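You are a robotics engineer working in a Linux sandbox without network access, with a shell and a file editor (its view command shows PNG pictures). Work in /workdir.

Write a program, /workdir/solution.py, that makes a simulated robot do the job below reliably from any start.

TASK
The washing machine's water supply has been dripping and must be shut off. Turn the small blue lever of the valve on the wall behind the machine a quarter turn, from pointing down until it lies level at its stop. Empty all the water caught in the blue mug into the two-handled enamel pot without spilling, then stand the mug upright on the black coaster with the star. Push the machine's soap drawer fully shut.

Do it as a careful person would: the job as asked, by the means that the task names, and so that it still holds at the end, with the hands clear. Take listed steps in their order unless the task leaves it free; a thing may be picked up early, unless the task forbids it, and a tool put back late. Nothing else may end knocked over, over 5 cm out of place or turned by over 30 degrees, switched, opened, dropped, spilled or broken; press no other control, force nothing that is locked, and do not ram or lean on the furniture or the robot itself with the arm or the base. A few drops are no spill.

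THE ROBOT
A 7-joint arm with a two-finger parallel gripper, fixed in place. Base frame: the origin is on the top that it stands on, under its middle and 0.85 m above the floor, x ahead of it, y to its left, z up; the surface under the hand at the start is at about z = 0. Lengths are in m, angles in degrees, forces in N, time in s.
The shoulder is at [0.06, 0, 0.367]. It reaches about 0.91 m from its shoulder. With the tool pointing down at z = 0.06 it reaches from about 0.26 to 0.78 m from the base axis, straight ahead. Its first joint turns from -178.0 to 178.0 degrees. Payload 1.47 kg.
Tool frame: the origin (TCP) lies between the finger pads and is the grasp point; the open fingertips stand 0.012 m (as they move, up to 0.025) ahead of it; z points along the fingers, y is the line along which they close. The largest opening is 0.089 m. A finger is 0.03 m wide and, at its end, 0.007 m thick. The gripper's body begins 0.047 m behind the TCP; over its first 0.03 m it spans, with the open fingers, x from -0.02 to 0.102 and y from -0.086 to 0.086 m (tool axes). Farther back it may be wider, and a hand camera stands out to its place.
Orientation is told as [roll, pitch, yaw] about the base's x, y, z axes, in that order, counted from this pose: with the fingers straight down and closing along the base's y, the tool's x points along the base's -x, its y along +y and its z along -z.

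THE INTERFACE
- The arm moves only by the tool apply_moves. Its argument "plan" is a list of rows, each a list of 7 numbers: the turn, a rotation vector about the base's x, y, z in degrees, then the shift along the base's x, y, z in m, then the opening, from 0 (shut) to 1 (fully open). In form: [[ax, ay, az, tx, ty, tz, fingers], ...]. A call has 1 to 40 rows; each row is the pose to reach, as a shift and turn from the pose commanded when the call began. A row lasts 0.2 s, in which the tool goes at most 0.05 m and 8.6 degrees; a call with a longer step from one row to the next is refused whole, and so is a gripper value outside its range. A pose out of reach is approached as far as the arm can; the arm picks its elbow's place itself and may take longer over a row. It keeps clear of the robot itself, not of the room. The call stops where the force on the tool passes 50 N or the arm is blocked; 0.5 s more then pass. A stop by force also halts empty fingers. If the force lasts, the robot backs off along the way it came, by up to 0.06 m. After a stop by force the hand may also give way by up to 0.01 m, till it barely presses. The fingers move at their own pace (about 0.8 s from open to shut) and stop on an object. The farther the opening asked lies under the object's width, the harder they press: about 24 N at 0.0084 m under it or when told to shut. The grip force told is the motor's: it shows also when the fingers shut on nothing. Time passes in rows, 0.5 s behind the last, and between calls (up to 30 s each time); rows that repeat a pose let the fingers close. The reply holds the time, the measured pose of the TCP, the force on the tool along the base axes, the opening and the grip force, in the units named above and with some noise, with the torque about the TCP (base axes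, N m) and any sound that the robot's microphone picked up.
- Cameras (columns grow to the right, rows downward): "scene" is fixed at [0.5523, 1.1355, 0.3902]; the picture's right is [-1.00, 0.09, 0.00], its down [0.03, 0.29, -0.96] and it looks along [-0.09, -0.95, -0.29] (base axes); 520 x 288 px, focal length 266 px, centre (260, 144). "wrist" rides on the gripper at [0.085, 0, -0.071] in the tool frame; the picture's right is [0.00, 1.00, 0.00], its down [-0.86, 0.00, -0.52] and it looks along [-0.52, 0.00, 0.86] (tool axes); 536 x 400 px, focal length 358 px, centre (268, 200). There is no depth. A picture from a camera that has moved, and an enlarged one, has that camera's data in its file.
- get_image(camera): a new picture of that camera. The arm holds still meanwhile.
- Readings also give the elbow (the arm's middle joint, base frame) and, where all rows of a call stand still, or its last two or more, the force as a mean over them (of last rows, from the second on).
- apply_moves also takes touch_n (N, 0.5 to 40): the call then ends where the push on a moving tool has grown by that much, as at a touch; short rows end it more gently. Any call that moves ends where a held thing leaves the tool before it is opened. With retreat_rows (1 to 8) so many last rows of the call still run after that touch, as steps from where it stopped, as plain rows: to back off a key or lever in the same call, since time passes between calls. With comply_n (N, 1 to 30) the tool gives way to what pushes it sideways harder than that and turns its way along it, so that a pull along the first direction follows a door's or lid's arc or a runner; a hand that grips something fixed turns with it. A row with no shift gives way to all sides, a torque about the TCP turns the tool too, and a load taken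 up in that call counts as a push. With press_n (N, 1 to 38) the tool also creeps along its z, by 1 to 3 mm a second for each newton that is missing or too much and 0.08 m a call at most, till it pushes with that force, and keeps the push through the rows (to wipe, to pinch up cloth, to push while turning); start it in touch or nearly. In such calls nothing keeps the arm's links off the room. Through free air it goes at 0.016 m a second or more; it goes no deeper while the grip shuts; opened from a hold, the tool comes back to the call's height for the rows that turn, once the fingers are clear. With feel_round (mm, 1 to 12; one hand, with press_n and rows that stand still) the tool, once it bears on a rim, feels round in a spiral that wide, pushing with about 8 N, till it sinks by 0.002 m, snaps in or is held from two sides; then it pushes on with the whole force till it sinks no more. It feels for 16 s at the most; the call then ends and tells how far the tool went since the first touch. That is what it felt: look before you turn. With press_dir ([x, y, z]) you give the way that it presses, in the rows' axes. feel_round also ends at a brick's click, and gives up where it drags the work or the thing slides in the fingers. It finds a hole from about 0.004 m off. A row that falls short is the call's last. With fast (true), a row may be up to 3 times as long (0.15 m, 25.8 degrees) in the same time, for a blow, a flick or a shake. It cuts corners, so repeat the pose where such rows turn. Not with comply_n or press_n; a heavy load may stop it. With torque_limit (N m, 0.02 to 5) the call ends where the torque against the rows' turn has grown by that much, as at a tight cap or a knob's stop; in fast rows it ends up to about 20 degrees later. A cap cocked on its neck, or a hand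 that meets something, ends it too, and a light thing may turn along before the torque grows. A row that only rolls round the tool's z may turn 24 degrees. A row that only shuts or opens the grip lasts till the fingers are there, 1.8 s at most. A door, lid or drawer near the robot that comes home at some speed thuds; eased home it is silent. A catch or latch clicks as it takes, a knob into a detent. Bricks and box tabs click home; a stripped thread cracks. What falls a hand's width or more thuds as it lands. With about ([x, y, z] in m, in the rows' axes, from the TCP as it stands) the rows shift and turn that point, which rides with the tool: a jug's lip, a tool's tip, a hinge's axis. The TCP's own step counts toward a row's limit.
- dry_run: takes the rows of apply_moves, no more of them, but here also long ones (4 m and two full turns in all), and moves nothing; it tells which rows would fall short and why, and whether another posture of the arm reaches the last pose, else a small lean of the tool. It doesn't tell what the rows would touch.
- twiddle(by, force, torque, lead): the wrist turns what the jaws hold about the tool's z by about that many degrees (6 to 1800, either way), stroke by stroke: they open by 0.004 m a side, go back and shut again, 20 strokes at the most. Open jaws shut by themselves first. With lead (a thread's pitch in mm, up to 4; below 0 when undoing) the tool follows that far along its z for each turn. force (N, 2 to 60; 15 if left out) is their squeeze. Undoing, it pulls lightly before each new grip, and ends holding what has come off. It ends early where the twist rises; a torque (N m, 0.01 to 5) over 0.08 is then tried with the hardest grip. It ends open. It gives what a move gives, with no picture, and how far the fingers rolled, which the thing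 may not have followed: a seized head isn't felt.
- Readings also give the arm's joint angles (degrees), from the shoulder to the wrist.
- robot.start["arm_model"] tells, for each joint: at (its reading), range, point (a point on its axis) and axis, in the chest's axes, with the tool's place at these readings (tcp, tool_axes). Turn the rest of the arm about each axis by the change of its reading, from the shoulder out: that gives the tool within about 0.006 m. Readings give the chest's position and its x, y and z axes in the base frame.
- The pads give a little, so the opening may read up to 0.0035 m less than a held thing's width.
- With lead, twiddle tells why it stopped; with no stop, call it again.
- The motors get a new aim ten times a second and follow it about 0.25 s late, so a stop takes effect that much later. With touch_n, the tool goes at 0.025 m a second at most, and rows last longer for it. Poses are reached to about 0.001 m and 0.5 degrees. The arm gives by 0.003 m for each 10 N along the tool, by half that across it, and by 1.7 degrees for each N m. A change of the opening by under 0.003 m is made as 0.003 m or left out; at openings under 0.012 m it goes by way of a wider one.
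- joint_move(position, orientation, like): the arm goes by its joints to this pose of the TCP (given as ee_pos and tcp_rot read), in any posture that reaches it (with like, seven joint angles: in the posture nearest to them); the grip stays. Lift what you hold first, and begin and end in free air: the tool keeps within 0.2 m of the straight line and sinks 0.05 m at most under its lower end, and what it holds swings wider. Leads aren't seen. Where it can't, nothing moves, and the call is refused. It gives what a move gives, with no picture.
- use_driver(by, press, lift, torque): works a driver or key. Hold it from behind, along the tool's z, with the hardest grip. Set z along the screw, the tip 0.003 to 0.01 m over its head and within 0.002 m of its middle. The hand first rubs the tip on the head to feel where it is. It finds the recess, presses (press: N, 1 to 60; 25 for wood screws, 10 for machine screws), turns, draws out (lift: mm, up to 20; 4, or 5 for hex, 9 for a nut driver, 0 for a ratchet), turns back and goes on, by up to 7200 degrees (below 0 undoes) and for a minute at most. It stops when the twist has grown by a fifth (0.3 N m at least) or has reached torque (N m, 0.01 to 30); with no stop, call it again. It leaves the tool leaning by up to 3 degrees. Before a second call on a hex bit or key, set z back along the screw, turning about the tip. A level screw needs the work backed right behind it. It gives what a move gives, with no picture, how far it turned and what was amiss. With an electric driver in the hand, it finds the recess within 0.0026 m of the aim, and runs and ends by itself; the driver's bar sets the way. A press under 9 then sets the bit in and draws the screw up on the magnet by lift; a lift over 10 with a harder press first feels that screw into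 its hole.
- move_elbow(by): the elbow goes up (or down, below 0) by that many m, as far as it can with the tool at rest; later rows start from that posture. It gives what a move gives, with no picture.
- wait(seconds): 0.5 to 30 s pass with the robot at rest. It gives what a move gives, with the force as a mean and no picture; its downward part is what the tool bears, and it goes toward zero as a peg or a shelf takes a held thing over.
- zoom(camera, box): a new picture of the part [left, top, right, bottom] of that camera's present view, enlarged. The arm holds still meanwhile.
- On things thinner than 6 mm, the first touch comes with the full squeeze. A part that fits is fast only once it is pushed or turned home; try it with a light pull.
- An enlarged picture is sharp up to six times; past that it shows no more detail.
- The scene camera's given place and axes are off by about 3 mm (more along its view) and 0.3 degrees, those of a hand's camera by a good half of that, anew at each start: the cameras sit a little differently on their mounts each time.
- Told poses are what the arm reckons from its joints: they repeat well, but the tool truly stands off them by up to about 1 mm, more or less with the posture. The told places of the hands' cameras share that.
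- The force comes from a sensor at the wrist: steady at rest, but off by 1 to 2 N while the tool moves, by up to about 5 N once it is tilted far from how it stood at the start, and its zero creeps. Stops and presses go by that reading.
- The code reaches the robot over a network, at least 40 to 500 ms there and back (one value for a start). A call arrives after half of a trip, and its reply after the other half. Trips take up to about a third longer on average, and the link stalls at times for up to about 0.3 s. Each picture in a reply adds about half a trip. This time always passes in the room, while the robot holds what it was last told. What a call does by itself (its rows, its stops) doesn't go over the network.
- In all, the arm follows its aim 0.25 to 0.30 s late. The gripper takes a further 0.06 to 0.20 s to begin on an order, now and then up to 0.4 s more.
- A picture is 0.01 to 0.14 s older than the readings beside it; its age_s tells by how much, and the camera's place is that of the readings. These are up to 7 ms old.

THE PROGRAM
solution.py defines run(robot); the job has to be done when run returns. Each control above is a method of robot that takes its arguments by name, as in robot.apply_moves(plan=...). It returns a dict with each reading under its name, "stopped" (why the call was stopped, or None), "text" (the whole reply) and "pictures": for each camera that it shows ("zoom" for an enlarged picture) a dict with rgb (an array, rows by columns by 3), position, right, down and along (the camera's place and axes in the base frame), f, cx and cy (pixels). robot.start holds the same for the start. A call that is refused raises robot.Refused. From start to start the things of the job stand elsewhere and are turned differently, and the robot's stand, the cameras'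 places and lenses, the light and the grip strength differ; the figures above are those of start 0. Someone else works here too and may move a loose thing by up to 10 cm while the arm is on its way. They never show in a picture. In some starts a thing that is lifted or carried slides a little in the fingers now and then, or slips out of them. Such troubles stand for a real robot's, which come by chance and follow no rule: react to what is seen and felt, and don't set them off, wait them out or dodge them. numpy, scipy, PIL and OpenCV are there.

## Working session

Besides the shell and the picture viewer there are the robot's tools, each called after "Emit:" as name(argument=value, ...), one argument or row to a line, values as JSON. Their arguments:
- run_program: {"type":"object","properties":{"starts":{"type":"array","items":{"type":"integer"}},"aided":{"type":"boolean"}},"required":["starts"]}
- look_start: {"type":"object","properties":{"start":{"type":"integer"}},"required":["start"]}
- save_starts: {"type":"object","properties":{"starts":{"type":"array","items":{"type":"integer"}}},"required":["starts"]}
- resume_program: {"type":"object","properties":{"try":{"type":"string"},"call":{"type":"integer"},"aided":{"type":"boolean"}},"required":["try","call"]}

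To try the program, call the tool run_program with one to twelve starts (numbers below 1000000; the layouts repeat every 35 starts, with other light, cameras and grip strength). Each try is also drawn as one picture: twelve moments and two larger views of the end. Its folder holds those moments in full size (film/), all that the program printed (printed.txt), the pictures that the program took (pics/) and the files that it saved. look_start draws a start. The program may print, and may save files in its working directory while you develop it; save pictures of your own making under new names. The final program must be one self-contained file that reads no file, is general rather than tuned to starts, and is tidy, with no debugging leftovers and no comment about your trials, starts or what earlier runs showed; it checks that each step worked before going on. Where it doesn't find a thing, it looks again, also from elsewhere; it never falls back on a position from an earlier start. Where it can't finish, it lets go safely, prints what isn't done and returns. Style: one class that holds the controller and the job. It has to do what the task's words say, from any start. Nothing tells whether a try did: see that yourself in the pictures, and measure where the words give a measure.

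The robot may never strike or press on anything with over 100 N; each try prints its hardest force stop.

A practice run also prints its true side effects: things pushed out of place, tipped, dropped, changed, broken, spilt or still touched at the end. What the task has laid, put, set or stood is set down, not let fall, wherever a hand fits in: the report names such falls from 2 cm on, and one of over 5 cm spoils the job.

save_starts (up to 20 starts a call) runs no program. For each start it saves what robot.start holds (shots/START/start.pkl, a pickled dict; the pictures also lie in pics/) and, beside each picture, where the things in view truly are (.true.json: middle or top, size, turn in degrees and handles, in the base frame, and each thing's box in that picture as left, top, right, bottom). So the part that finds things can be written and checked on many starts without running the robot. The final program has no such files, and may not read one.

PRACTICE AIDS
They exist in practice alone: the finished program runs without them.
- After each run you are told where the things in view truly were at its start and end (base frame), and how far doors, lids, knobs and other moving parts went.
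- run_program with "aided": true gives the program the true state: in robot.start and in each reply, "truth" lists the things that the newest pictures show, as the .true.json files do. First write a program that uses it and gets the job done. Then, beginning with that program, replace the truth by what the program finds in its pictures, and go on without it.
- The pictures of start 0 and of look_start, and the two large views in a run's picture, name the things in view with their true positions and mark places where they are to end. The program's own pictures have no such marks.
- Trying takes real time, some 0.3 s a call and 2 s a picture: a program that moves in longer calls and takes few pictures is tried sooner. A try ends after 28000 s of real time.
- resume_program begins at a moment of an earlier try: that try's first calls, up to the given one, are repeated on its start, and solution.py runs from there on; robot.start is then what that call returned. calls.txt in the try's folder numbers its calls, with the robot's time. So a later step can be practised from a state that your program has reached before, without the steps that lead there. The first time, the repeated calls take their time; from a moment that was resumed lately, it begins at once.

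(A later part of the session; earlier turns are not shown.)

View /workdir/dev/m.png

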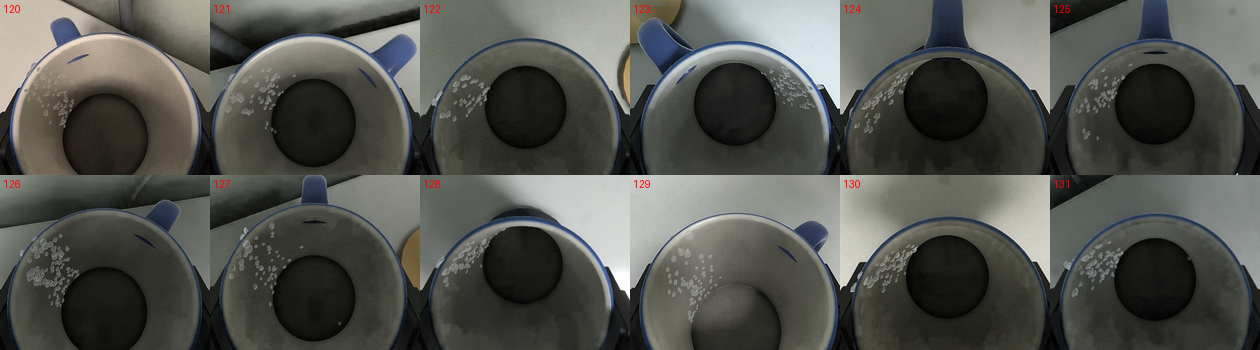

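```bash
cd /workdir/dev/parts; cat a_head.py a2_vision.py a3_vision.py
```

```text
"""Shut the stop valve, empty the mug into the pot, stand it on the coaster, shut the drawer."""
import contextlib
import warnings

import cv2
import numpy as np
from scipy import ndimage, optimize
from scipy.spatial.transform import Rotation

X, Y, Z = np.eye(3)
TOOL_AT_REST = np.diag([-1.0, 1.0, -1.0])
CAMERA_IN_TOOL = np.array([[0, -0.856, -0.517, 0.085], [1, 0, 0, 0], [0, -0.517, 0.856, -0.071], [0, 0, 0, 1]])
FULL_OPENING = 0.089

# Sizes of the things, in m. A rim's radius is that of the line where the blue glaze begins.
MUG_R, MUG_H, MUG_RIM, MUG_BORE, MUG_FLOOR = 0.039, 0.095, 0.0377, 0.0335, 0.008
MUG_EAR = np.array([(0.05, 0, 0.08), (0.061, 0, 0.076), (0.069, 0, 0.066), (0.071, 0, 0.053), (0.065, 0, 0.038)])
POT_R, POT_H, POT_RIM, POT_EAR = 0.0945, 0.1, 0.0933, 0.129
COASTER_R, COASTER_H = 0.048, 0.008
TOP_WIDTH, TOP_DEPTH = 0.6, 0.55
LEVER_REACH, LEVER_HEEL, LEVER_WIDTH, LEVER_THICKNESS, LEVER_ROUND = 0.06, 0.011, 0.017, 0.009, 0.003
PANEL_WIDTH, PANEL_THICKNESS, PANEL_DROP = 0.206, 0.017, 0.025   # the drawer's front; its drop below the top
DRAWER_WALLS = (-0.085, -0.046, -0.003, 0.08)                    # across the drawer, from the panel's middle

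# The arm as capsules (link, end, end, radius), from the shoulder, with all joints at zero.
ARM_CAPSULES = [
    (0, (0, 0, -0.22), (0, 0, 0), 0.05), (1, (0, 0.085, 0), (0, 0.08, 0.09), 0.05),
    (2, (0, 0, 0.11), (0, 0, 0.21), 0.048), (3, (0.052, 0.025, 0.29), (0.052, -0.07, 0.29), 0.052),
    (3, (-0.015, -0.065, 0.325), (-0.025, 0, 0.35), 0.05), (3, (-0.018, -0.043, 0.37), (-0.022, -0.022, 0.415), 0.047),
    (4, (-0.025, 0, 0.41), (-0.025, 0, 0.51), 0.043), (4, (-0.025, -0.05, 0.565), (-0.025, -0.06, 0.64), 0.04),
    (5, (-0.03, 0.01, 0.636), (-0.101, 0, 0.62), 0.044), (5, (-0.101, 0, 0.67), (-0.101, 0, 0.72), 0.045)]
# The hand as spheres (x, y, z, radius) in the tool frame.
PALM = [(0, 0, -0.082, 0.038), (0, 0.025, -0.12, 0.04), (0, -0.025, -0.12, 0.04), (-0.043, 0, -0.115, 0.021),
        (0.06, 0, -0.105, 0.014), (0.09, 0, -0.08, 0.021)]
OPEN_HAND = np.array(PALM + [(0, s * y, z, r) for s in (-1, 1) for y, z, r in
                             ((0.046, 0, 0.016), (0.052, -0.03, 0.018), (0.068, -0.065, 0.021), (0.055, -0.095, 0.02))])
SHUT_HAND = np.array(PALM + [(0, s * y, z, r) for s in (-1, 1) for y, z, r in
                             ((0.008, -0.015, 0.017), (0.03, -0.05, 0.021), (0.045, -0.085, 0.021))])

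FULL_TILT = 115              # of the mug, in degrees
SAG = 0.012                  # room for the tipped mug to turn in the fingers
LEVEL = np.radians(88)       # from this angle on the lever counts as level
CARRY_HEIGHT = POT_H + 0.03  # of the mug's foot
HOVER = 0.03                 # of its foot over the place where it is to stand
STAND_OFF = 0.08             # how far from the mug the hand begins and ends a grasp
AMPLE, LEAST = 0.04, 0.008   # the margin that a motion aims for, and the least that it may have
VIEWS = 700                  # how many camera poses are weighed for one look
HEIGHTS = {"mug": MUG_H, "pot": POT_H, "coaster": COASTER_H}


# ---------------------------------------------------------------------- geometry

def unit(v):
    return v / np.linalg.norm(v, axis=-1, keepdims=True)


def wrap(angle):
    return (angle + np.pi) % (2 * np.pi) - np.pi


def heading(angle):
    """The level direction(s) at these angles from the x axis."""
    return np.stack([np.cos(angle), np.sin(angle), np.zeros_like(angle)], -1)


def yaw_of(frame):
    return np.arctan2(frame[..., 1, 0], frame[..., 0, 0])


def pose(turn=np.zeros(3), shift=np.zeros(3)):
    """4 x 4 pose(s) from rotation vector(s) and shift(s)."""
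    turn, shift = np.broadcast_arrays(np.asarray(turn, float), np.asarray(shift, float))
    out = np.zeros(turn.shape[:-1] + (4, 4))
    out[..., :3, :3] = Rotation.from_rotvec(turn.reshape(-1, 3).copy()).as_matrix().reshape(turn.shape + (3,))
    out[..., :3, 3] = shift
    out[..., 3, 3] = 1
    return out


def aimed(place, z, x):
    """Pose(s) at `place` with the z axis along `z` and the x axis as near to `x` as can be."""
    place, z, x = np.broadcast_arrays(place, unit(z), x)
    y = unit(np.cross(z, x))
    out = pose(shift=place)
    out[..., :3, :3] = np.stack([np.cross(y, z), y, z], -1)
    return out


def turn_between(a, b):
    """The rotation vector(s) that bring the pose(s) a into the orientation of b."""
    m = b[..., :3, :3] @ np.swapaxes(a[..., :3, :3], -1, -2)
    v = np.stack([m[..., 2, 1] - m[..., 1, 2], m[..., 0, 2] - m[..., 2, 0], m[..., 1, 0] - m[..., 0, 1]], -1) / 2
    sine = np.linalg.norm(v, axis=-1, keepdims=True) + 1e-12
    return v / sine * np.arctan2(sine, (np.trace(m, axis1=-2, axis2=-1)[..., None] - 1) / 2)


def blend(a, b, part):
    """The pose(s) that part of the way from a to b."""
    out = pose(turn_between(a, b) * part) @ a
    out[..., :3, 3] = a[..., :3, 3] + (b[..., :3, 3] - a[..., :3, 3]) * part
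    return out


def between(a, b, steps):
    return [blend(a, b, (k + 1) / steps) for k in range(steps)]


def carried(frame, points):
    """Points (..., n, 3) given in the frame(s), in the outer frame."""
    return points @ np.swapaxes(frame[..., :3, :3], -1, -2) + frame[..., None, :3, 3]


def circle(radius, height=0.0, count=90):
    return radius * heading(np.arange(count) * 2 * np.pi / count) + height * Z


def box_distance(points, low, high):
    low, high = np.float32(low), np.float32(high)
    out = np.abs(points - (low + high) / 2) - (high - low) / 2
    x, y, z = out[..., 0], out[..., 1], out[..., 2]
    outside = np.sqrt(np.maximum(x, 0) ** 2 + np.maximum(y, 0) ** 2 + np.maximum(z, 0) ** 2)
    return outside + np.minimum(np.maximum(np.maximum(x, y), z), 0)


def post_distance(points, foot, radius, top):
    side = np.hypot(points[..., 0] - float(foot[0]), points[..., 1] - float(foot[1])) - radius
    above = points[..., 2] - top
    return np.hypot(np.maximum(side, 0), np.maximum(above, 0)) + np.minimum(np.maximum(side, above), 0)


# ---------------------------------------------------------------------- finding things in pictures

def project(picture, points):
    """Where points lie in the picture (column, row); far outside it for those behind the camera."""
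    seen = (points - picture["position"]) @ np.array([picture["right"], picture["down"], picture["along"]]).T
    depth = np.where(seen[..., 2:] > 0.01, seen[..., 2:], 1e-6)
    return seen[..., :2] / depth * picture["f"] + (picture["cx"] - 0.5, picture["cy"] - 0.5)


def rays(picture, pixels):
    offset = (pixels - (picture["cx"] - 0.5, picture["cy"] - 0.5)) / picture["f"]
    return unit(picture["along"] + offset @ np.array([picture["right"], picture["down"]]))


def read(picture, layer, pixels):
    """A layer of the picture at these pixels; not a number where it shows nothing of the room."""
    where = np.clip(pixels, -9, 9999).astype(np.float32).reshape(-1, pixels.shape[-2], 2)
    values = cv2.remap(picture[layer], where, None, cv2.INTER_LINEAR, borderValue=(np.nan,) * 4)
    return values.reshape(pixels.shape[:-1])


def probe(picture, layer, points):
    return read(picture, layer, project(picture, points))


def develop(picture, hidden=()):
    """Add the layers that things are found in. `hidden` lists point sets whose outlines are blanked."""
    blank = np.zeros(picture["rgb"].shape[:2], np.uint8)
    for points in hidden:
        cv2.fillConvexPoly(blank, cv2.convexHull(project(picture, points).round().astype(np.int32)), 1)
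    colour = np.log(cv2.GaussianBlur(picture["rgb"].astype(np.float32), (0, 0), 0.7) + 15)
    light, blue = colour.mean(2), colour[..., 2] - colour[..., 0]
    blue -= np.median(blue[light >= np.percentile(light, 65)])
    layers = {"light": light, "blue": blue, "glaze": blue - 0.5 * light}
    return {**picture, **{name: np.where(blank, np.nan, layer) for name, layer in layers.items()}}


def grid(frame, half_x, half_y, pitch):
    """Points that cover the xy plane of a frame, indexed by x, then y."""
    x, y = (np.arange(-round(half / pitch), round(half / pitch) + 1) * pitch for half in (half_x, half_y))
    return frame[:3, 3] + x[:, None, None] * frame[:3, 0] + y[None, :, None] * frame[:3, 1]


def peaks(score, count, apart):
    """The indices of the highest local maxima."""
    found = np.argwhere((score == ndimage.maximum_filter(score, apart)) & (score > 0))
    return [tuple(i) for i in found[np.argsort(-score[tuple(found.T)])[:count]]]


def wall_heading(pictures):
    """The direction that the room's level edges share, up to quarter turns."""
    angles, votes = np.radians(np.arange(0, 90, 0.1)), 0
    for picture in pictures:
        found = cv2.createLineSegmentDetector().detect(cv2.cvtColor(picture["rgb"], cv2.COLOR_RGB2GRAY))[0]
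        if found is not None:
            ends = found.reshape(-1, 2, 2)
            length = np.linalg.norm(ends[:, 1] - ends[:, 0], axis=1)
            normals = unit(np.cross(*np.swapaxes(rays(picture, ends), 0, 1)))
            weight = np.maximum(length - 12, 0) * np.hypot(normals[:, 0], normals[:, 1])
            miss = wrap(4 * (np.arctan2(normals[:, 1], normals[:, 0]) - angles[:, None])) / 4
            votes = votes + np.exp(-0.5 * (miss / np.radians(1.0)) ** 2) @ weight
    return angles[np.argmax(votes)]


def edge_along(picture, points, direction):
    """How clearly (0 to 1) the picture has an edge at these points that runs in this direction."""
    pixels = project(picture, points)
    ahead = unit(project(picture, points + 0.002 * direction) - pixels + 1e-9)
    slopes = [np.hypot(*(read(picture, layer, pixels + step) - read(picture, layer, pixels - step)
                         for layer in ("light", "blue"))) for step in (1.2 * ahead[..., ::-1] * (1, -1), 1.2 * ahead)]
    return np.clip((slopes[0] - slopes[1]) / 0.1, 0, 1)


def find_top(pictures, eye, near=None):
    """The pose of the washing machine's top, a bright, plain rectangle of its size beside the robot; or None.

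    Its y axis points out of the wall, to the side where the robot and the fixed camera at `eye` stand."""
    pitch, best = 0.004, (0.6, None)
    first = wall_heading(pictures)
    for yaw in first + np.array([0, np.pi / 2]):
        frame = pose(Z * yaw)
        points = grid(frame, 1.1, 0.8, pitch)
        weights = [np.linalg.norm(points - p["position"], axis=-1) ** -1.5 for p in pictures]

        def merged(maps, unseen):
            total = sum(np.where(np.isnan(m), 0, w) for m, w in zip(maps, weights))
            return (sum(np.nan_to_num(m) * w for m, w in zip(maps, weights)) + 0.05 * unseen) / (total + 0.05)

        size = round(TOP_WIDTH / pitch), round(TOP_DEPTH / pitch)
        score = 0
        for axis in (0, 1):
            edges = merged([edge_along(p, points, frame[:3, axis]) for p in pictures], 0.15)
            lines = ndimage.uniform_filter1d(ndimage.gaussian_filter1d(edges, 1.0, 1 - axis), size[axis], axis)
            score = score + sum(np.sqrt(np.abs(np.roll(lines, s * size[1 - axis] // 2, 1 - axis))) for s in (-1, 1)) / 4
            score = score - ndimage.uniform_filter(edges, np.subtract(size, 12))
        bright = [np.clip((probe(p, "light", points) - np.nanpercentile(p["light"], 90)) / 0.5 + 1, 0, 1) for p in pictures]
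        score = score + 0.5 * ndimage.uniform_filter(merged(bright, 0.4), size)
        beside, before = np.abs(points @ frame[:3, 0]), np.abs(points @ frame[:3, 1])
        score[(beside < TOP_WIDTH / 2) | (beside > 0.8) | (before > TOP_DEPTH / 2 + 0.05)] = 0
        if near is not None:
            score[np.linalg.norm(points - near, axis=-1) > 0.06] = 0
        i = np.unravel_index(score.argmax(), score.shape)
        if score[i] > best[0]:
            best = score[i], pose(Z * (yaw + np.pi * ((eye / 2 - points[i]) @ frame[:3, 1] < 0)), points[i])
    return best[1]


def fingers(tool, opening):
    """The corners of both fingers, with their knuckles."""
    tip = 0.027 - 0.013 * (opening / FULL_OPENING) ** 2
    corners = [(x, opening / 2 + y, z) for x in (-0.017, 0.017)
               for y, z in ((-0.002, tip), (0.011, tip), (0.03, -0.035), (-0.002, -0.035))]
    return [carried(tool, np.array(corners) * (1, side, 1)) for side in (-1, 1)]


def fit_loops(picture, loops, start, reaches, stiffness, slack=1.2):
    """Fit closed outlines to edges. `loops(values)` lists them as (layer, sign of its outward step, points).

    Gives the values, and for each outline how many of its points were in view and how many lie on an edge."""
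    values = start = np.array(start, float)
    for reach in reaches:
        traced = []
        for layer, sign, points in loops(values):
            pixels = project(picture, points)
            normals = unit(np.roll(pixels, 1, 0) - np.roll(pixels, -1, 0) + 1e-9)[:, ::-1] * (1, -1)
            normals *= np.sign((normals * (pixels - pixels.mean(0))).sum())
            steps = np.arange(-reach - 1.5, reach + 1.6, 0.25)
            profile = sign * read(picture, layer, pixels[:, None] + steps[:, None] * normals[:, None])
            rise, steps = profile[:, 12:] - profile[:, :-12], steps[6:-6]
            shown = np.isfinite(rise[:, len(steps) // 2])
            best = np.nan_to_num(rise * (1 - 0.4 * (steps / reach) ** 2)).argmax(1)
            clear = shown & (rise[np.arange(len(best)), best] > 0.05)
            traced.append((pixels + steps[best, None] * normals, normals, clear, shown))

        def misses(values):
            return [((project(picture, points) - found) * normals).sum(1)[clear]
                    for (found, normals, clear, _), (_, _, points) in zip(traced, loops(values))]

        values = optimize.least_squares(lambda v: np.concatenate(misses(v) + [(v - start) * stiffness]), values,
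                                        loss="cauchy", f_scale=max(reach / 6, 0.6), x_scale="jac", max_nfev=30).x
    return values, [(t[3].sum(), (np.abs(miss) < slack).sum()) for t, miss in zip(traced, misses(values))]


def ring_places(picture, layer, radius, height, room):
    """The likeliest places on the top for a level ring across which the layer rises outward."""
    pitch = 0.0015
    size = round(radius / pitch) + 1
    points = grid(pose(shift=height * Z) @ room, TOP_WIDTH / 2 + size * pitch, TOP_DEPTH / 2 + size * pitch, pitch)
    slopes = np.nan_to_num(np.gradient(probe(picture, layer, points)))
    slopes /= np.hypot(*slopes) + 0.03
    score = 0
    for x, y, _ in circle(1, count=40):
        fits = cv2.dilate(np.maximum(float(x) * slopes[0] + float(y) * slopes[1], 0) ** 4, np.ones((2, 2)))
        score = score + np.roll(fits, (-round(x * radius / pitch), -round(y * radius / pitch)), (0, 1))
    inner = (slice(size, -size),) * 2
    return [points[inner][i] for i in peaks(score[inner], 5, 15)]


def fit_ring(picture, layer, radius, centre, thickness=0.0, askew=False):
    """Fit a ring or disc at the height of `centre`; gives its middle, its share in view and that share's fit."""
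    scale, ring = picture["f"] / np.linalg.norm(centre - picture["position"]), circle(radius)
    ring[:, 2] -= thickness * (ring @ (picture["position"] - centre) > radius ** 2)
    start, stiffness = ([*centre, 0, 0], (1, 1, 300, 10, 10)) if askew else (centre, (1, 1, 300))
    values, [(shown, hits)] = fit_loops(
        picture, lambda v: [(layer, 1, v[:3] + ring + askew * (ring[:, :2] @ v[-2:])[:, None] * Z)], start,
        (max(0.008 * scale, 4), 5, 3), stiffness, max(1.2, 0.01 * radius * scale))
    sight = values[:3] - picture["position"]
    level = values[:3] + sight * (centre[2] - values[2]) / sight[2]
    fits = abs(values[2] - centre[2]) < 0.018 + 0.01 * np.linalg.norm(sight) and np.linalg.norm(values[3:]) < 0.3
    return level, shown / 90, fits * hits / max(shown, 1)


def typical(picture, layer, points, percentile=50):
    values = probe(picture, layer, points)
    return np.nanpercentile(values, percentile) if np.isfinite(values).any() else np.nan


def find_vessel(picture, room, radius, height, near=None):
    """The foot of the blue vessel, pale inside, that has this rim; or None.

    Less of the rim has to show where the vessel is expected, at `near`."""
    places = [(place, 0.3) for place in ring_places(picture, "glaze", radius, height, room)]
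    best = (0, None)
    for place, enough in places + ([] if near is None else [(near * (1, 1, 0) + height * Z, 0.12)]):
        rim, shown, hits = fit_ring(picture, "glaze", radius, place)
        if shown > 0.9 and hits < 0.7:  # it may stand on the edge of something
            rim, shown, hits = fit_ring(picture, "glaze", radius, place, askew=True)
        tint = typical(picture, "blue", rim + circle(0.8 * radius))
        print("   ", rim, "%.2f %.2f %.2f" % (shown, hits, tint)) if VERBOSE else 0  #DEV
        if shown > enough and hits > 0.85 - 0.15 * shown and tint > -0.25 and np.linalg.norm(rim - place) < 0.015:
            best = max(best, (shown * hits, rim - height * Z), key=lambda found: found[0])
    return best[1]


def find_coaster(picture, room, under=None):
    """The foot of the black coaster with the pale star; or None. The star is hidden `under` a thing at that place."""
    best = (0, None)
    if under is None:
        places = ring_places(picture, "light", COASTER_R, COASTER_H, room)
    else:
        places = under * (1, 1, 0) + np.concatenate([circle(0, COASTER_H, 1), circle(0.015, COASTER_H, 6)])
    for place in places:
        face, shown, hits = fit_ring(picture, "light", COASTER_R, place, COASTER_H)
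        border = typical(picture, "light", face + circle(0.93 * COASTER_R), 50 if under is None else 75)
        dark = typical(picture, "light", face + circle(1.3 * COASTER_R)) - border
        star = typical(picture, "light", face + circle(0.25 * COASTER_R)) - border
        print("   ", face, "%.2f %.2f %.2f %.2f" % (shown, hits, dark, star)) if VERBOSE else 0  #DEV
        if dark > 0.4 and hits > 0.78 and (shown > 0.5 and star > 0.3 if under is None else shown > 0.3):
            best = max(best, (shown * hits, face - COASTER_H * Z), key=lambda found: found[0])
    return best[1]


def mug_outline(frame):
    return carried(frame, np.concatenate([circle(MUG_R + 0.001, height, 24) for height in (0, MUG_H)]))


def best_turn(picture, foot, layer, sign, points, aside):
    """The turn about `foot` at which the points stand out most from both their neighbours, and by how much."""
    angles = np.radians(np.arange(-180, 180, 2.0))
    frames = pose(Z * angles[:, None], foot)
    on, left, right = (sign * probe(picture, layer, carried(frames, points + s * aside)) for s in (0, 1, -1))
    score = np.nan_to_num(np.clip(on - np.maximum(left, right), 0, 0.5)).mean(1)
    score = ndimage.gaussian_filter1d(score, 1.5, mode="wrap")
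    return angles[score.argmax()], score.max()


def find_mug_handle(picture, foot):
    yaw, contrast = best_turn(picture, foot, "blue", 1, MUG_EAR[:4], 0.014 * Y)
    print("   mug handle %.2f" % contrast) if VERBOSE else 0  #DEV
    return yaw if contrast > 0.12 else None


def find_pot_handles(picture, foot):
    bars = np.array([(x, y, POT_H - 0.012) for x in (-POT_EAR, POT_EAR) for y in np.linspace(-0.02, 0.02, 7)])
    yaw, contrast = best_turn(picture, foot, "light", -1, bars, 0.011 * X)
    print("   pot handle %.2f" % contrast) if VERBOSE else 0  #DEV
    return yaw if contrast > 0.15 else None


def fit_held_mug(picture, frame):
    """The mug's pose near `frame`, from its rim and the ring of its floor or water, and that ring's height."""
    def moved(values):
        return frame @ pose([*values[3:5], 0], values[:3] + MUG_H * Z) @ pose(shift=-MUG_H * Z)

    def rings(values):
        sizes = [(1, MUG_RIM, MUG_H)] + [(-1, MUG_BORE, level) for level in values[5:]]
        return [("glaze", sign, carried(moved(values), circle(radius, height))) for sign, radius, height in sizes]

    for shift in [np.zeros(3)] + [s * axis for s in (0.012, -0.012, 0.024, -0.024) for axis in (X, Z)]:
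        rim, [(shown, hits)] = fit_loops(picture, rings, [*shift, 0, 0], (45, 15, 5), (10, 10, 10, 100, 20))
        if hits > max(0.8 * shown, 35):
            break
    else:
        return None, None
    fits = [fit_loops(picture, rings, [*rim, level], (25, 10, 5, 3), (10, 10, 10, 5, 5, 5))
            for level in np.arange(MUG_FLOOR, MUG_H - 0.02, 0.018)]
    highest = MUG_H - 0.012 if frame[2, 2] > 0.98 else MUG_FLOOR + 0.003  # tipped water is no ring of the mug
    good = [(inner[1], values) for values, (lip, inner) in fits
            if lip[1] > 0.85 * hits and inner[1] > max(0.45 * inner[0], 20) and MUG_FLOOR / 2 < values[5] < highest]
    print("   ", [(round(v[5], 3), int(a[1]), int(b[1]), int(b[0])) for v, (a, b) in fits]) if VERBOSE else 0  #DEV
    if not good:
        return moved(rim), None
    most = max(support for support, _ in good)
    values = max((values for support, values in good if support > 0.65 * most), key=lambda v: v[5])
    return moved(values), values[5]


def lever_frame(room, pivot, angle):
    """The lever's pose: it hangs along -z at the angle 0 and turns clockwise, as seen from the room."""
    return pose(shift=pivot - room[:3, 3]) @ room @ pose(-angle * Y)


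def find_lever(picture, room, angle=0.0, near=None):
    """The pivot and the angle of the small blue lever on the wall; or None."""
    core = np.array([(x, y, z) for x in (LEVER_ROUND - LEVER_WIDTH / 2, LEVER_WIDTH / 2 - LEVER_ROUND)
                     for y in (LEVER_ROUND - LEVER_THICKNESS, -LEVER_ROUND)
                     for z in (LEVER_ROUND - LEVER_REACH, LEVER_HEEL - LEVER_ROUND)])
    sides = circle(1, count=24)[:, :2].T
    out, wall = room[:3, 1], room[:3, 3] - TOP_DEPTH / 2 * room[:3, 1]
    blue = np.nan_to_num(picture["blue"])
    blobs, _ = ndimage.label(blue > 0.22)
    best = (1, None)
    for index, box in enumerate(ndimage.find_objects(blobs), 1):
        inside = blobs[box] == index
        inside &= blue[box] > np.percentile(blue[box][inside], 70) / 2
        pixels = np.argwhere(inside)[:, ::-1] + (box[1].start, box[0].start)
        sight = rays(picture, pixels.mean(0))
        distance = (wall + 0.025 * out - picture["position"]) @ out / (sight @ out)
        middle, scale = picture["position"] + distance * sight, picture["f"] / distance
        if (len(pixels) < 8 or distance < 0 or not 0.25 < len(pixels) / scale ** 2 / (LEVER_REACH * LEVER_WIDTH) < 4
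                or middle[2] < MUG_H / 2 or abs((middle - wall) @ room[:3, 0]) > TOP_WIDTH):
            continue
        extent = (pixels @ sides).max(0) + 0.2
        guess = middle - carried(lever_frame(room, np.zeros(3), angle), core).mean(0) if near is None else near

        def misses(values):
            corners = carried(lever_frame(room, values[:3], values[3]), core)
            bulge = LEVER_ROUND * picture["f"] / ((corners - picture["position"]) @ picture["along"])
            return np.r_[(project(picture, corners) @ sides + bulge[:, None]).max(0) - extent,
                         (values[:3] - guess) @ out * 100]

        fit = optimize.least_squares(misses, [*guess, angle], loss="soft_l1", x_scale=[1, 1, 1, 20])
        error = np.abs(fit.fun[:-1]).mean() / (0.7 + 0.0012 * scale)
        print("   ", fit.x, "%.2f" % error, len(pixels)) if VERBOSE else 0  #DEV
        if error < best[0] and np.linalg.norm(fit.x[:3] - guess) < 0.04 and (near is not None or abs(fit.x[3]) < 0.4):
            best = error, (fit.x[:3], fit.x[3])
    return best[1]


def find_drawer(picture, room):
    """The middle of the upper edge of the open soap drawer's face, by the edges of its panel and walls; or None."""
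    pitch = 0.001
    points = grid(room @ pose(shift=(0, TOP_DEPTH / 2 + 0.1, -PANEL_DROP)), TOP_WIDTH / 2 + 0.03, 0.16, pitch)
    across, along = (cv2.dilate(np.nan_to_num(edge_along(picture, points, room[:3, axis])), np.ones((3, 3)))
                     for axis in (0, 1))

    def line(edges, x, y, width, length):
        mean = cv2.blur(edges, (max(round(length / pitch), 1), max(round(width / pitch), 1)))
        return np.roll(mean, (-round(x / pitch), -round(y / pitch)), (0, 1))

    parts = [line(across, s * 0.08, 0, 0.04, 0) for s in (-1, 1)]
    parts += [line(along, x, -PANEL_THICKNESS - 0.025, 0, 0.024) - line(along, x, -PANEL_THICKNESS / 2, 0, 0.012)
              for x in DRAWER_WALLS]
    score = np.mean(parts, 0)
    score[:130], score[-130:], score[:, :90] = 0, 0, 0
    i = np.unravel_index(score.argmax(), score.shape)
    print("    drawer %.2f" % score[i], (points[i] - room[:3, 3]) @ room[:3, :3], np.array([p[i] for p in parts]).round(1)) if VERBOSE else 0  #DEV
    return points[i] if score[i] > 0.7 else None


VERBOSE = False  #DEV
```

```bash
cd /workdir/dev/parts; cat b_init.py c_arm.py d_move.py e_see.py
```

```text
class LaundryJob:
    """The controller and the job. A step that goes wrong raises RuntimeError and is tried again."""

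    def __init__(self, robot):
        self.robot = robot
        self.rng = np.random.default_rng(0)
        self.clicked = False
        self.take(robot.start)
        self.build_arm(robot.start["arm_model"], np.array(robot.start["chest position"]))
        self.aim, self.grip = self.tool, 1.0  # what the arm and the fingers were last told
        self.room = None                      # the pose of the washing machine's top
        self.pivot, self.lever = None, 0.0    # the point of the lever's face on its axis, and its angle
        self.foot, self.yaw = {}, {}          # where the loose things were last seen standing, and their handles
        self.hold = None                      # the tool's pose in the mug's frame, while the mug is held
        self.first_hold = None                # the same, when it was taken
        self.eye_error = np.zeros(3)          # how far off the camera sees the held mug, in the tool frame
        self.handle = 0.0                     # the handle's angle in that frame
        self.taken_from = None                # where the held mug stood
        self.pour_draws = None                # the way of pouring that the hold was chosen for
        self.emptied = False
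        self.drawer = None                    # the middle of the upper edge of the drawer's face, as last seen open
        self.truth = {}; self.shots = []; self.note_truth(robot.start)  #DEV

    def log(self, *a):  #DEV
        with open("dev.txt", "a") as f: print("%5.0f" % self.state.get("clock", 0), *[x.round(4) if isinstance(x, (np.ndarray, np.floating)) else x for x in a], file=f)  #DEV

    def note_truth(self, reply, tag=None):  #DEV
        import pickle  #DEV
        seen = set()  #DEV
        for t in reply.get("truth", []):  #DEV
            name = t["name"]  #DEV
            if name == "powdered coaster" and (name in seen or (name in self.truth and np.linalg.norm(np.subtract(t["centre"], self.truth[name]["centre"])) > 0.11)): continue  #DEV
            self.truth[name] = t; seen.add(name)  #DEV
        for cam, p in reply.get("pictures", {}).items():  #DEV
            self.shots.append(dict(tag=tag or "start", cam=cam, truth=dict(self.truth), tool=self.tool.copy(), hold=self.hold, opening=self.state["opening"], room=self.room, foot=dict(self.foot), pic={k: v for k, v in p.items() if k != "rgb"}))  #DEV
        pickle.dump(self.shots, open("shots.pkl", "wb"))  #DEV

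    # ------------------------------------------------------------------ the arm's model

    def build_arm(self, model, chest):
        axes, points = unit(np.array(model["axis"])), np.array(model["point"]) + chest
        self.limits = np.radians(model["range"])
        self.limits[3] = np.radians([5, 172])
        self.set_joints(axes, points)
        home = self.links(-np.radians(model["at"]))
        tool = pose(shift=np.array(model["tcp"]) + chest)
        tool[:3, :3] = Rotation.from_matrix(np.array(model["tool_axes"]).T).as_matrix()
        self.tool_at_zero = home[6] @ tool
        self.set_joints(np.array([f[:3, :3] @ a for f, a in zip(home, axes)]),
                        np.array([f[:3, :3] @ p + f[:3, 3] for f, p in zip(home, points)]))
        self.shoulder = self.joint_points[0]
        self.arm_spheres = [[] for _ in range(6)]
        for link, a, b, radius in ARM_CAPSULES:
            count = int(np.linalg.norm(np.subtract(a, b)) / 0.06) + 2
            self.arm_spheres[link] += [(*p, radius) for p in np.linspace(a, b, count) + self.shoulder]
        self.arm_spheres = [np.array(s) for s in self.arm_spheres]

    def set_joints(self, axes, points):
        self.joint_axes, self.joint_points = axes, points
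        self.twists = np.zeros((7, 4, 4))
        self.twists[:, :3, :3] = np.cross(np.eye(3), axes[:, None])
        self.twists[:, :3, 3] = np.cross(points, axes)

    def links(self, q):
        """How each link has moved from its place at zero, for posture(s) q."""
        frames = []
        for i, twist in enumerate(self.twists):
            angle = q[..., i, None, None]
            step = np.eye(4) + np.sin(angle) * twist + (1 - np.cos(angle)) * (twist @ twist)
            frames.append(frames[-1] @ step if frames else step)
        return frames

    def tool_of(self, q):
        return self.links(q)[6] @ self.tool_at_zero

    def jacobian(self, q):
        frames = self.links(q)
        tool = frames[6] @ self.tool_at_zero
        axes = np.stack([f[..., :3, :3] @ a for f, a in zip(frames, self.joint_axes)], -2)
        points = np.stack([f[..., :3, :3] @ p + f[..., :3, 3] for f, p in zip(frames, self.joint_points)], -2)
        columns = np.concatenate([np.cross(axes, tool[..., None, :3, 3] - points), 0.3 * axes], -1)
        return np.swapaxes(columns, -1, -2), tool

    def solve(self, q, goal, rounds):
        """Move posture(s) q to the goal pose(s) with the least joint motion, as the arm does itself.

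        Also gives how well each does: below zero where it falls short, small near a singular posture."""
        for done in range(rounds + 1):
            jac, tool = self.jacobian(q)
            error = np.concatenate([goal[..., :3, 3] - tool[..., :3, 3], 0.3 * turn_between(tool, goal)], -1)
            gram = jac @ np.swapaxes(jac, -1, -2)
            if done < rounds:
                step = (np.swapaxes(jac, -1, -2) @ np.linalg.solve(gram + 1e-4 * np.eye(6), error[..., None]))[..., 0]
                q = q + step / np.maximum(1, np.abs(step).max(-1, keepdims=True) / 0.5)
        ease = 60 * np.sqrt(np.abs(np.linalg.det(gram)))
        return q, np.where(np.linalg.norm(error, axis=-1) < 0.002, ease, -1)

    def postures(self, goals):
        """One posture for each goal pose, from random seeds, and how well it reaches it."""
        seeds = self.rng.uniform(self.limits[:, 0], self.limits[:, 1], (len(goals), 7)) * 0.8
        near = self.rng.random(len(goals)) < 0.4
        seeds[near] = self.q + self.rng.normal(0, 0.5, (near.sum(), 7))
        q, ease = self.solve(seeds, goals, 22)
        middle = self.limits.mean(1)
        return middle + wrap(q - middle), ease

    def margin(self, q, hand, load=None, ignore=()):
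        """How far posture(s) q stay from the room, the robot itself and the joints' ends (m, or alike)."""
        frames = self.links(q)
        tool = frames[6] @ self.tool_at_zero
        groups = list(zip(frames, self.arm_spheres)) + [(tool, hand)] + ([] if load is None else [(tool, load)])
        centres = [carried(f, s[..., :3]).astype(np.float32) for f, s in groups]
        radii = [np.broadcast_to(s[..., 3], c.shape[:-1]).astype(np.float32) for (_, s), c in zip(groups, centres)]
        points, size = np.concatenate(centres[2:], -2), np.concatenate(radii[2:], -1)
        room = carried(np.linalg.inv(self.room).astype(np.float32), points)
        free = np.minimum(box_distance(points, (-0.145, -0.135, 0), (0.14, 0.217, 0.1)),
                          post_distance(points, (-0.11, 0.17), 0.045, 2.0))
        for name, (low, high) in self.boxes().items():
            if name not in ignore:
                distance = box_distance(room, low, high)
                if load is not None and (name == "hose" or name == "machines" and "top" in ignore):
                    distance[..., -load.shape[-2]:] = 1
                free = np.minimum(free, distance)
        for name, foot, radius, top in self.posts():
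            if name not in ignore:
                free = np.minimum(free, post_distance(points, foot, radius, top))
        worst = (free - size).min(-1)
        for inner, outer, spare in ((slice(0, 2), slice(4, None), 0.01), (slice(2, 3), slice(5, None), 0.01),
                                    (slice(3, 5), slice(6, None), -0.01)):
            a, b = np.concatenate(centres[inner], -2), np.concatenate(centres[outer], -2)
            gap = (a * a).sum(-1)[..., None] + (b * b).sum(-1)[..., None, :] - 2 * a @ np.swapaxes(b, -1, -2)
            gap = np.sqrt(np.maximum(gap, 0)) - np.concatenate(radii[outer], -1)[..., None, :]
            worst = np.minimum(worst, (gap.min(-1) - np.concatenate(radii[inner], -1)).min(-1) - spare)
        return np.minimum(worst, 0.13 * np.minimum(q - self.limits[:, 0], self.limits[:, 1] - q).min(-1))

    def boxes(self):
        """What the arm keeps out of, in the room's frame: x along the wall, y out of it, the top's middle at 0."""
        back, front = -TOP_DEPTH / 2, TOP_DEPTH / 2
        boxes = {"machines": ((-2, -2, -1), (2, front, 0)),
                 "knobs and door": ((-2, -2, -1), (2, front + 0.06, -0.15)),
                 "plugs": ((-2, -2, 0.2), (2, back + 0.005, 0.3)),
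                 "shelf": ((-2, -2, 0.515), (2, back + 0.23, 2)),
                 "brackets": ((-2, -2, 0.44), (2, back + 0.13, 2)),
                 "drawer": ((-TOP_WIDTH / 2, 0, -0.15), (TOP_WIDTH / 2, front + 0.15, -0.015))}
        if "pot" not in self.foot or ("mug" not in self.foot and self.hold is None):
            boxes["things not yet seen"] = ((-TOP_WIDTH / 2, back, 0), (TOP_WIDTH / 2, front, POT_H))
        if self.pivot is None:
            boxes["wall and valve"] = ((-2, -2, -1), (2, back + 0.04, 2))
        else:
            x, y, z = self.to_room(self.pivot)
            drop = LEVER_REACH * np.cos(self.lever) + LEVER_WIDTH
            boxes["valve"] = ((x - 0.025, -2, z - drop), (x + LEVER_REACH, y + 0.002, z + 0.025))
            boxes["hose"] = ((x - 0.03, -2, 0), (x + 0.03, y - 0.031, z))
            boxes["wall"] = ((-2, -2, -1), (2, y - 0.055, 2))
        return boxes

    def posts(self):
        """The loose things that stand up, as upright cylinders: name, foot, radius, top."""
        posts = []
        for name, radius, ears, ear in (("pot", POT_R, (-0.112, 0.112), 0.04), ("mug", MUG_R, (0.05, 0.068), 0.01)):
            if name in self.foot:
                foot, top = self.foot[name], self.foot[name][2] + HEIGHTS[name]
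                if self.yaw.get(name) is None:
                    posts.append((name, foot, ears[1] + ear, top))
                else:
                    posts.append((name, foot, radius, top))
                    posts += [(name, foot + s * heading(self.yaw[name]), ear, top - 0.007) for s in ears]
        return posts

    def to_room(self, point):
        return (point - self.room[:3, 3]) @ self.room[:3, :3]

    def rehearse(self, q, score, path, hand, load=None, ignore=()):
        """Follow the poses of `path` from postures q; gives the last postures and the least margins."""
        q, score = q.copy(), np.minimum(score, AMPLE)
        for goal in path:
            live = np.flatnonzero(score > 0)
            if len(live):
                goal = np.broadcast_to(goal, (len(q), 4, 4))[live]
                q[live], ease = self.solve(q[live], goal, 3)
                held = load if load is None or load.ndim == 2 else load[live]
                score[live] = np.minimum(score[live], np.minimum(ease, self.margin(q[live], hand, held, ignore)))
        return q, score

    def route(self, goal, hand, load=None):
        """A clear way by the joints from the present posture to `goal`, or None."""
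        ends = self.margin(np.array([self.q, goal]), hand, load) - 0.002

        def bent(shapes, count):
            """Ways bent by these shapes, the margins wanted along them and how much they lack of these."""
            part = np.linspace(0, 1, count)
            bends = np.sin(np.pi * part[:, None] * np.arange(1, 4)) / np.arange(1, 4)
            ways = self.q + part[:, None] * (goal - self.q) + bends @ shapes
            wanted = np.minimum(AMPLE, np.minimum(ends[0] + 0.12 * part, ends[1] + 0.12 * (1 - part)))
            return ways, wanted, np.maximum(wanted - self.margin(ways, hand, load), 0)

        shapes = np.zeros((1, 3, 7))
        for attempt in range(12):
            _, _, lack = bent(shapes, int(np.clip(np.abs(goal - self.q).max() / 0.08, 28, 50)))
            order = np.argsort(lack.max(1) + 2 * lack.mean(1) + 0.003 * (shapes ** 2).sum((1, 2)))
            way, wanted, lack = bent(shapes[order[0]], 150)
            if lack.max() < 0.003 and attempt != 1:
                break
            parents = shapes[order[self.rng.integers(0, min(6, len(order)), 90)]]
            spread = self.rng.uniform(0.05, 0.7 if attempt < 2 else 0.3, (90, 1, 1))
            shapes = np.concatenate([shapes[order[:3]], parents + spread * self.rng.normal(size=(90, 3, 7))])
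        return way if (lack < np.maximum(0.3 * wanted, 0.003)).all() else None

    # ------------------------------------------------------------------ moving

    def take(self, reply):
        self.state = reply
        self.q = np.radians(reply["joint angles"])
        self.tool = pose(shift=reply["ee_pos"])
        self.tool[:3, :3] = Rotation.from_euler("xyz", reply["tcp_rot"], degrees=True).as_matrix() @ TOOL_AT_REST
        self.clicked |= "click" in reply.get("text", "").partition("heard:")[2]
        if "heard:" in reply.get("text", ""): self.log([l for l in reply["text"].split("\n") if "heard:" in l])  #DEV
        if reply.get("stopped"): self.log("STOP", reply["stopped"], reply["wrist_force"], reply["opening"])  #DEV
        return reply

    def force(self):
        return np.array(self.take(self.robot.wait(seconds=0.5))["wrist_force"])

        if opening != self.grip:
            self.grip = opening
            self.take(self.robot.apply_moves(plan=[[0.0] * 6 + [opening]] * 2))

    def hand(self):
        return OPEN_HAND if self.grip > 0.3 else SHUT_HAND

    def load(self):
        return None if self.hold is None else self.mug_spheres(self.hold, self.handle)

    def glide(self, path, speed=0.1, spin=22.0, **options):
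        """Lead the tool through these poses, easing in and out; tells whether it got to the end."""
        knots = [self.aim] + list(path)
        spans = np.array([max(np.linalg.norm(b[:3, 3] - a[:3, 3]) / speed,
                              np.degrees(np.linalg.norm(turn_between(a, b))) / spin, 1e-6)
                          for a, b in zip(knots, knots[1:])])
        times = np.r_[0, np.cumsum(spans)]
        steps = int(np.ceil(times[-1] / 0.2)) + 4
        for call in np.array_split(np.arange(steps), int(np.ceil(steps / 40))):
            pace = np.minimum(4, np.minimum(call - call[0], call[-1] - call) + 1.0)
            rows = []
            for moment in times[-1] * (call[0] + len(call) * np.cumsum(pace) / pace.sum()) / steps:
                k = min(np.searchsorted(times, moment, "right") - 1, len(spans) - 1)
                goal = blend(knots[k], knots[k + 1], (moment - times[k]) / spans[k])
                rows.append([*np.degrees(turn_between(self.aim, goal)), *(goal - self.aim)[:3, 3], self.grip])
            stopped = self.take(self.robot.apply_moves(plan=np.array(rows).tolist(), **options))["stopped"]
            self.aim = self.tool if stopped else goal
            self.check_grip()
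            if stopped:
                return False
        if np.linalg.norm((self.aim - self.tool)[:3, 3]) > 0.002: self.log("lag", (self.aim - self.tool)[:3, 3], self.state["wrist_force"])  #DEV
        return True

    def hop(self, q):
        goal = self.tool_of(q)
        with warnings.catch_warnings():
            warnings.simplefilter("ignore")
            angles = Rotation.from_matrix(goal[:3, :3] @ TOOL_AT_REST).as_euler("xyz", degrees=True)
        try:
            self.take(self.robot.joint_move(position=goal[:3, 3].tolist(), orientation=angles.tolist(),
                                            like=np.degrees(q).tolist()))
        except self.robot.Refused as refusal:
            self.log("hop refused", refusal, np.degrees(self.q).round(), np.degrees(q).round())  #DEV
            return False
        self.aim = self.tool
        self.check_grip()
        if self.state["stopped"] or np.abs(self.q - q).max() > 0.1: self.log("hop off", self.state["stopped"], np.degrees(self.q).round(), np.degrees(q).round())  #DEV
        return not self.state["stopped"] and np.abs(self.q - q).max() < 0.35

    def travel(self, goal):
        """Go by the joints to this posture; tells whether the arm got there."""
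        for _ in range(3):
            way = self.route(goal, self.hand(), self.load())
            if way is None:
                return False
            at = 0
            while at < len(way) - 1:
                to = at + 1
                while to < len(way) - 1 and self.is_short_cut(way[at:to + 2]):
                    to += 1
                if not self.hop(way[to]):
                    break
                at = to
            else:
                return True
        return False

    def is_short_cut(self, way):
        """Whether one straight joint move stays close to this stretch of a way."""
        straight = np.linspace(way[0], way[-1], len(way))
        tips = self.tool_of(way)[:, :3, 3]
        return (np.abs(straight - way).max() < 0.02 and np.abs(way[-1] - way[0]).max() < 1.0
                and np.abs(tips - np.linspace(tips[0], tips[-1], len(way))).max() < 0.03)

    def clear_postures(self, goals):
        """A posture for each goal pose of the tool, and its margin."""
        q, ease = self.postures(goals)
        return q, np.minimum(np.minimum(ease, AMPLE), self.margin(q, self.hand(), self.load()))

    def go_to_best(self, q, score, cost=0.0):
        """Travel to the best of the postures q that can be got to; gives its index, or None."""
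        worth = score - cost - 0.002 * np.linalg.norm(q - self.q, axis=1)
        for i in [i for i in np.argsort(-worth) if score[i] > LEAST][:12]:
            if self.travel(q[i]):
                self.log("at", "margin %.3f" % score[i], "of", (score > LEAST).sum(), np.degrees(self.q).round())  #DEV
                return i
        self.log("no way", (score > LEAST).sum())  #DEV
        return None

    # ------------------------------------------------------------------ looking

    def picture(self, past_mug=True):
        """A new picture of the hand's camera, without the fingers and the held mug if it is to look past them."""
        reply = self.robot.get_image(camera="wrist")
        import sys; self.note_truth(reply, "/".join(sys._getframe(k).f_code.co_name for k in (2, 1)))  #DEV
        hidden = fingers(self.tool, self.state["opening"])
        if self.hold is not None:
            hidden.append(mug_outline(self.held_frame()))
        return develop(reply["pictures"]["wrist"], hidden if past_mug else ())

    def scene_picture(self, target, size):
        """The fixed camera's enlarged picture of what lies within `size` of the target."""
        scene = self.robot.start["pictures"]["scene"]
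        whole = np.array(scene["rgb"].shape[1::-1])
        half = min(size * scene["f"] / np.linalg.norm(target - scene["position"]) / whole[0], 0.5) * whole
        middle = np.clip(project(scene, target), half, whole - half)
        reply = self.robot.zoom(camera="scene", box=[int(v) for v in np.r_[middle - half, middle + half]])
        self.note_truth(reply, "zoom")  #DEV
        return develop(reply["pictures"]["zoom"])

    def look_at(self, target, side, distance, spread=0.15):
        """A picture from about `distance` toward (one of) `side` of the target; None if the arm can't get there.

        With the mug in the hand the side is free: the mug stays upright and the camera looks past it."""
        distances = distance * self.rng.uniform(0.92, 1.1 if self.hold is None else 1.8, (VIEWS, 1))
        if self.hold is None:
            away = unit(unit(side) + spread * self.rng.uniform(-1, 1, (VIEWS, 3)))
            cameras = aimed(target, -away, self.rng.normal(size=(VIEWS, 3))) @ pose(X * np.radians(-4))
        else:
            cameras = pose(Z * self.rng.uniform(-np.pi, np.pi, (VIEWS, 1))) @ self.hold @ CAMERA_IN_TOOL
            sights = unit(self.rng.choice([-0.47, 0.47], (VIEWS, 1)) * X - 0.25 * Y + Z)
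            away = -(cameras[:, :3, :3] @ sights[..., None])[..., 0]
        cameras[:, :3, 3] = target + distances * away
        lines = target + np.linspace(0, 0.3, 16)[:, None] * away[:, None]
        cost = 0.03 * distances[:, 0]
        for _, foot, radius, top in self.posts():
            if np.linalg.norm((foot - target)[:2]) > radius:
                cost = cost + 0.4 * np.maximum(0.05 - post_distance(lines, foot, radius, top).min(1), 0)
        goals = cameras @ np.linalg.inv(CAMERA_IN_TOOL)
        if self.hold is None:
            q, score = self.clear_postures(goals)
            arrived = self.go_to_best(q, score, cost + 0.0015 * ((q - self.q) ** 2).sum(1))
        else:
            arrived = self.bring_mug(goals @ np.linalg.inv(self.hold), cost)
        return None if arrived is None else self.picture()

    def overviews(self):
        """Pictures of the machine's top from one place after the other."""
        for x, y in [(0, 0), (0.15, 0.13), (0.15, -0.13), (-0.15, -0.13), (-0.15, 0.13)] * 2:
            target = (self.room @ (x, y, 0, 1))[:3]
            picture = self.look_at(target, Z + (0.25 - 2 * y) * self.room[:3, 1] - x * self.room[:3, 0], 0.47, 0.25)
            if picture is not None:
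                yield picture

    def notice(self, picture, wanted=None):
        """Take note of the loose things in a picture; gives their names.

        A thing keeps its earlier place unless it is the `wanted` one or has been moved."""
        found = {"coaster": find_coaster(picture, self.room),
                 "pot": find_vessel(picture, self.room, POT_RIM, POT_H, self.foot.get("pot"))}
        if self.hold is None:
            found["mug"] = foot = find_vessel(picture, self.room, MUG_RIM, MUG_H + COASTER_H / 2)
            if foot is not None:
                coaster = self.foot.get("coaster") if found["coaster"] is None else found["coaster"]
                raised = coaster is not None and np.linalg.norm(coaster - foot) < COASTER_R
                sight = foot + (MUG_H + COASTER_H / 2) * Z - picture["position"]
                found["mug"] = foot + (raised - 0.5) * COASTER_H * sight / sight[2] + COASTER_H / 2 * Z
        found = {name: foot for name, foot in found.items() if foot is not None}
        for name, foot in found.items():
            moved = name not in self.foot or np.linalg.norm(foot - self.foot[name]) > 0.014
            if moved and name in self.foot: self.log("MOVED", name, self.foot[name], foot)  #DEV
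            if moved or name == wanted:
                self.foot[name] = foot
            if name != "coaster":
                yaw = (find_mug_handle if name == "mug" else find_pot_handles)(picture, foot)
                if moved or yaw is not None and (name == wanted or self.yaw.get(name) is None):
                    self.yaw[name] = yaw
        self.log("notice", len(self.shots) - 1, wanted, *[x for n, f in found.items() for x in (n, f, None if self.yaw.get(n) is None else round(np.degrees(self.yaw[n])))])  #DEV
        return found

    def locate(self, name):
        """Look closely at a loose thing where it was last seen; if it isn't there, search the top for it."""
        overviews, seen = self.overviews(), name in self.foot
        for _ in range(14):
            if seen:
                place = self.foot[name]
                picture = self.look_at(place + HEIGHTS[name] * Z, Z + 0.1 * self.room[:3, 1],
                                       0.33 if name == "pot" else 0.26, 0.3)
                seen = picture is not None and name in self.notice(picture, name if self.hold is None else None)
                if (seen and np.linalg.norm(self.foot[name] - place) < 0.04
                        and (name == "coaster" or self.yaw[name] is not None)):
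                    return
            else:
                picture = next(overviews, None)
                seen = picture is not None and name in self.notice(picture)
        raise RuntimeError(f"the {name} is not to be seen standing on the machine")

    def survey(self):
        """Find the machine's top and what stands on it."""
        start = self.robot.start["pictures"]
        pictures = [develop(start["scene"]), develop(start["wrist"], fingers(self.tool, self.state["opening"]))]
        if self.room is None:
            eye = pictures[0]["position"]
            self.room = find_top(pictures, eye)
            if self.room is None:
                self.room = find_top([self.scene_picture(0.3 * X, 1.0), self.picture()], eye)
            if self.room is None:
                raise RuntimeError("the washing machine is not to be seen")
            self.notice(pictures[1])
            for picture in self.overviews():
                self.notice(picture)
                pictures.append(picture)
                if len(self.foot) == len(HEIGHTS):
                    break
            closer = find_top(pictures, eye, self.room[:3, 3])
            self.log("room", self.room[:3, 3], np.degrees(yaw_of(self.room)), None if closer is None else (closer[:3, 3].round(4), np.degrees(yaw_of(closer))))  #DEV
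            self.room = self.room if closer is None else closer
        return True
```

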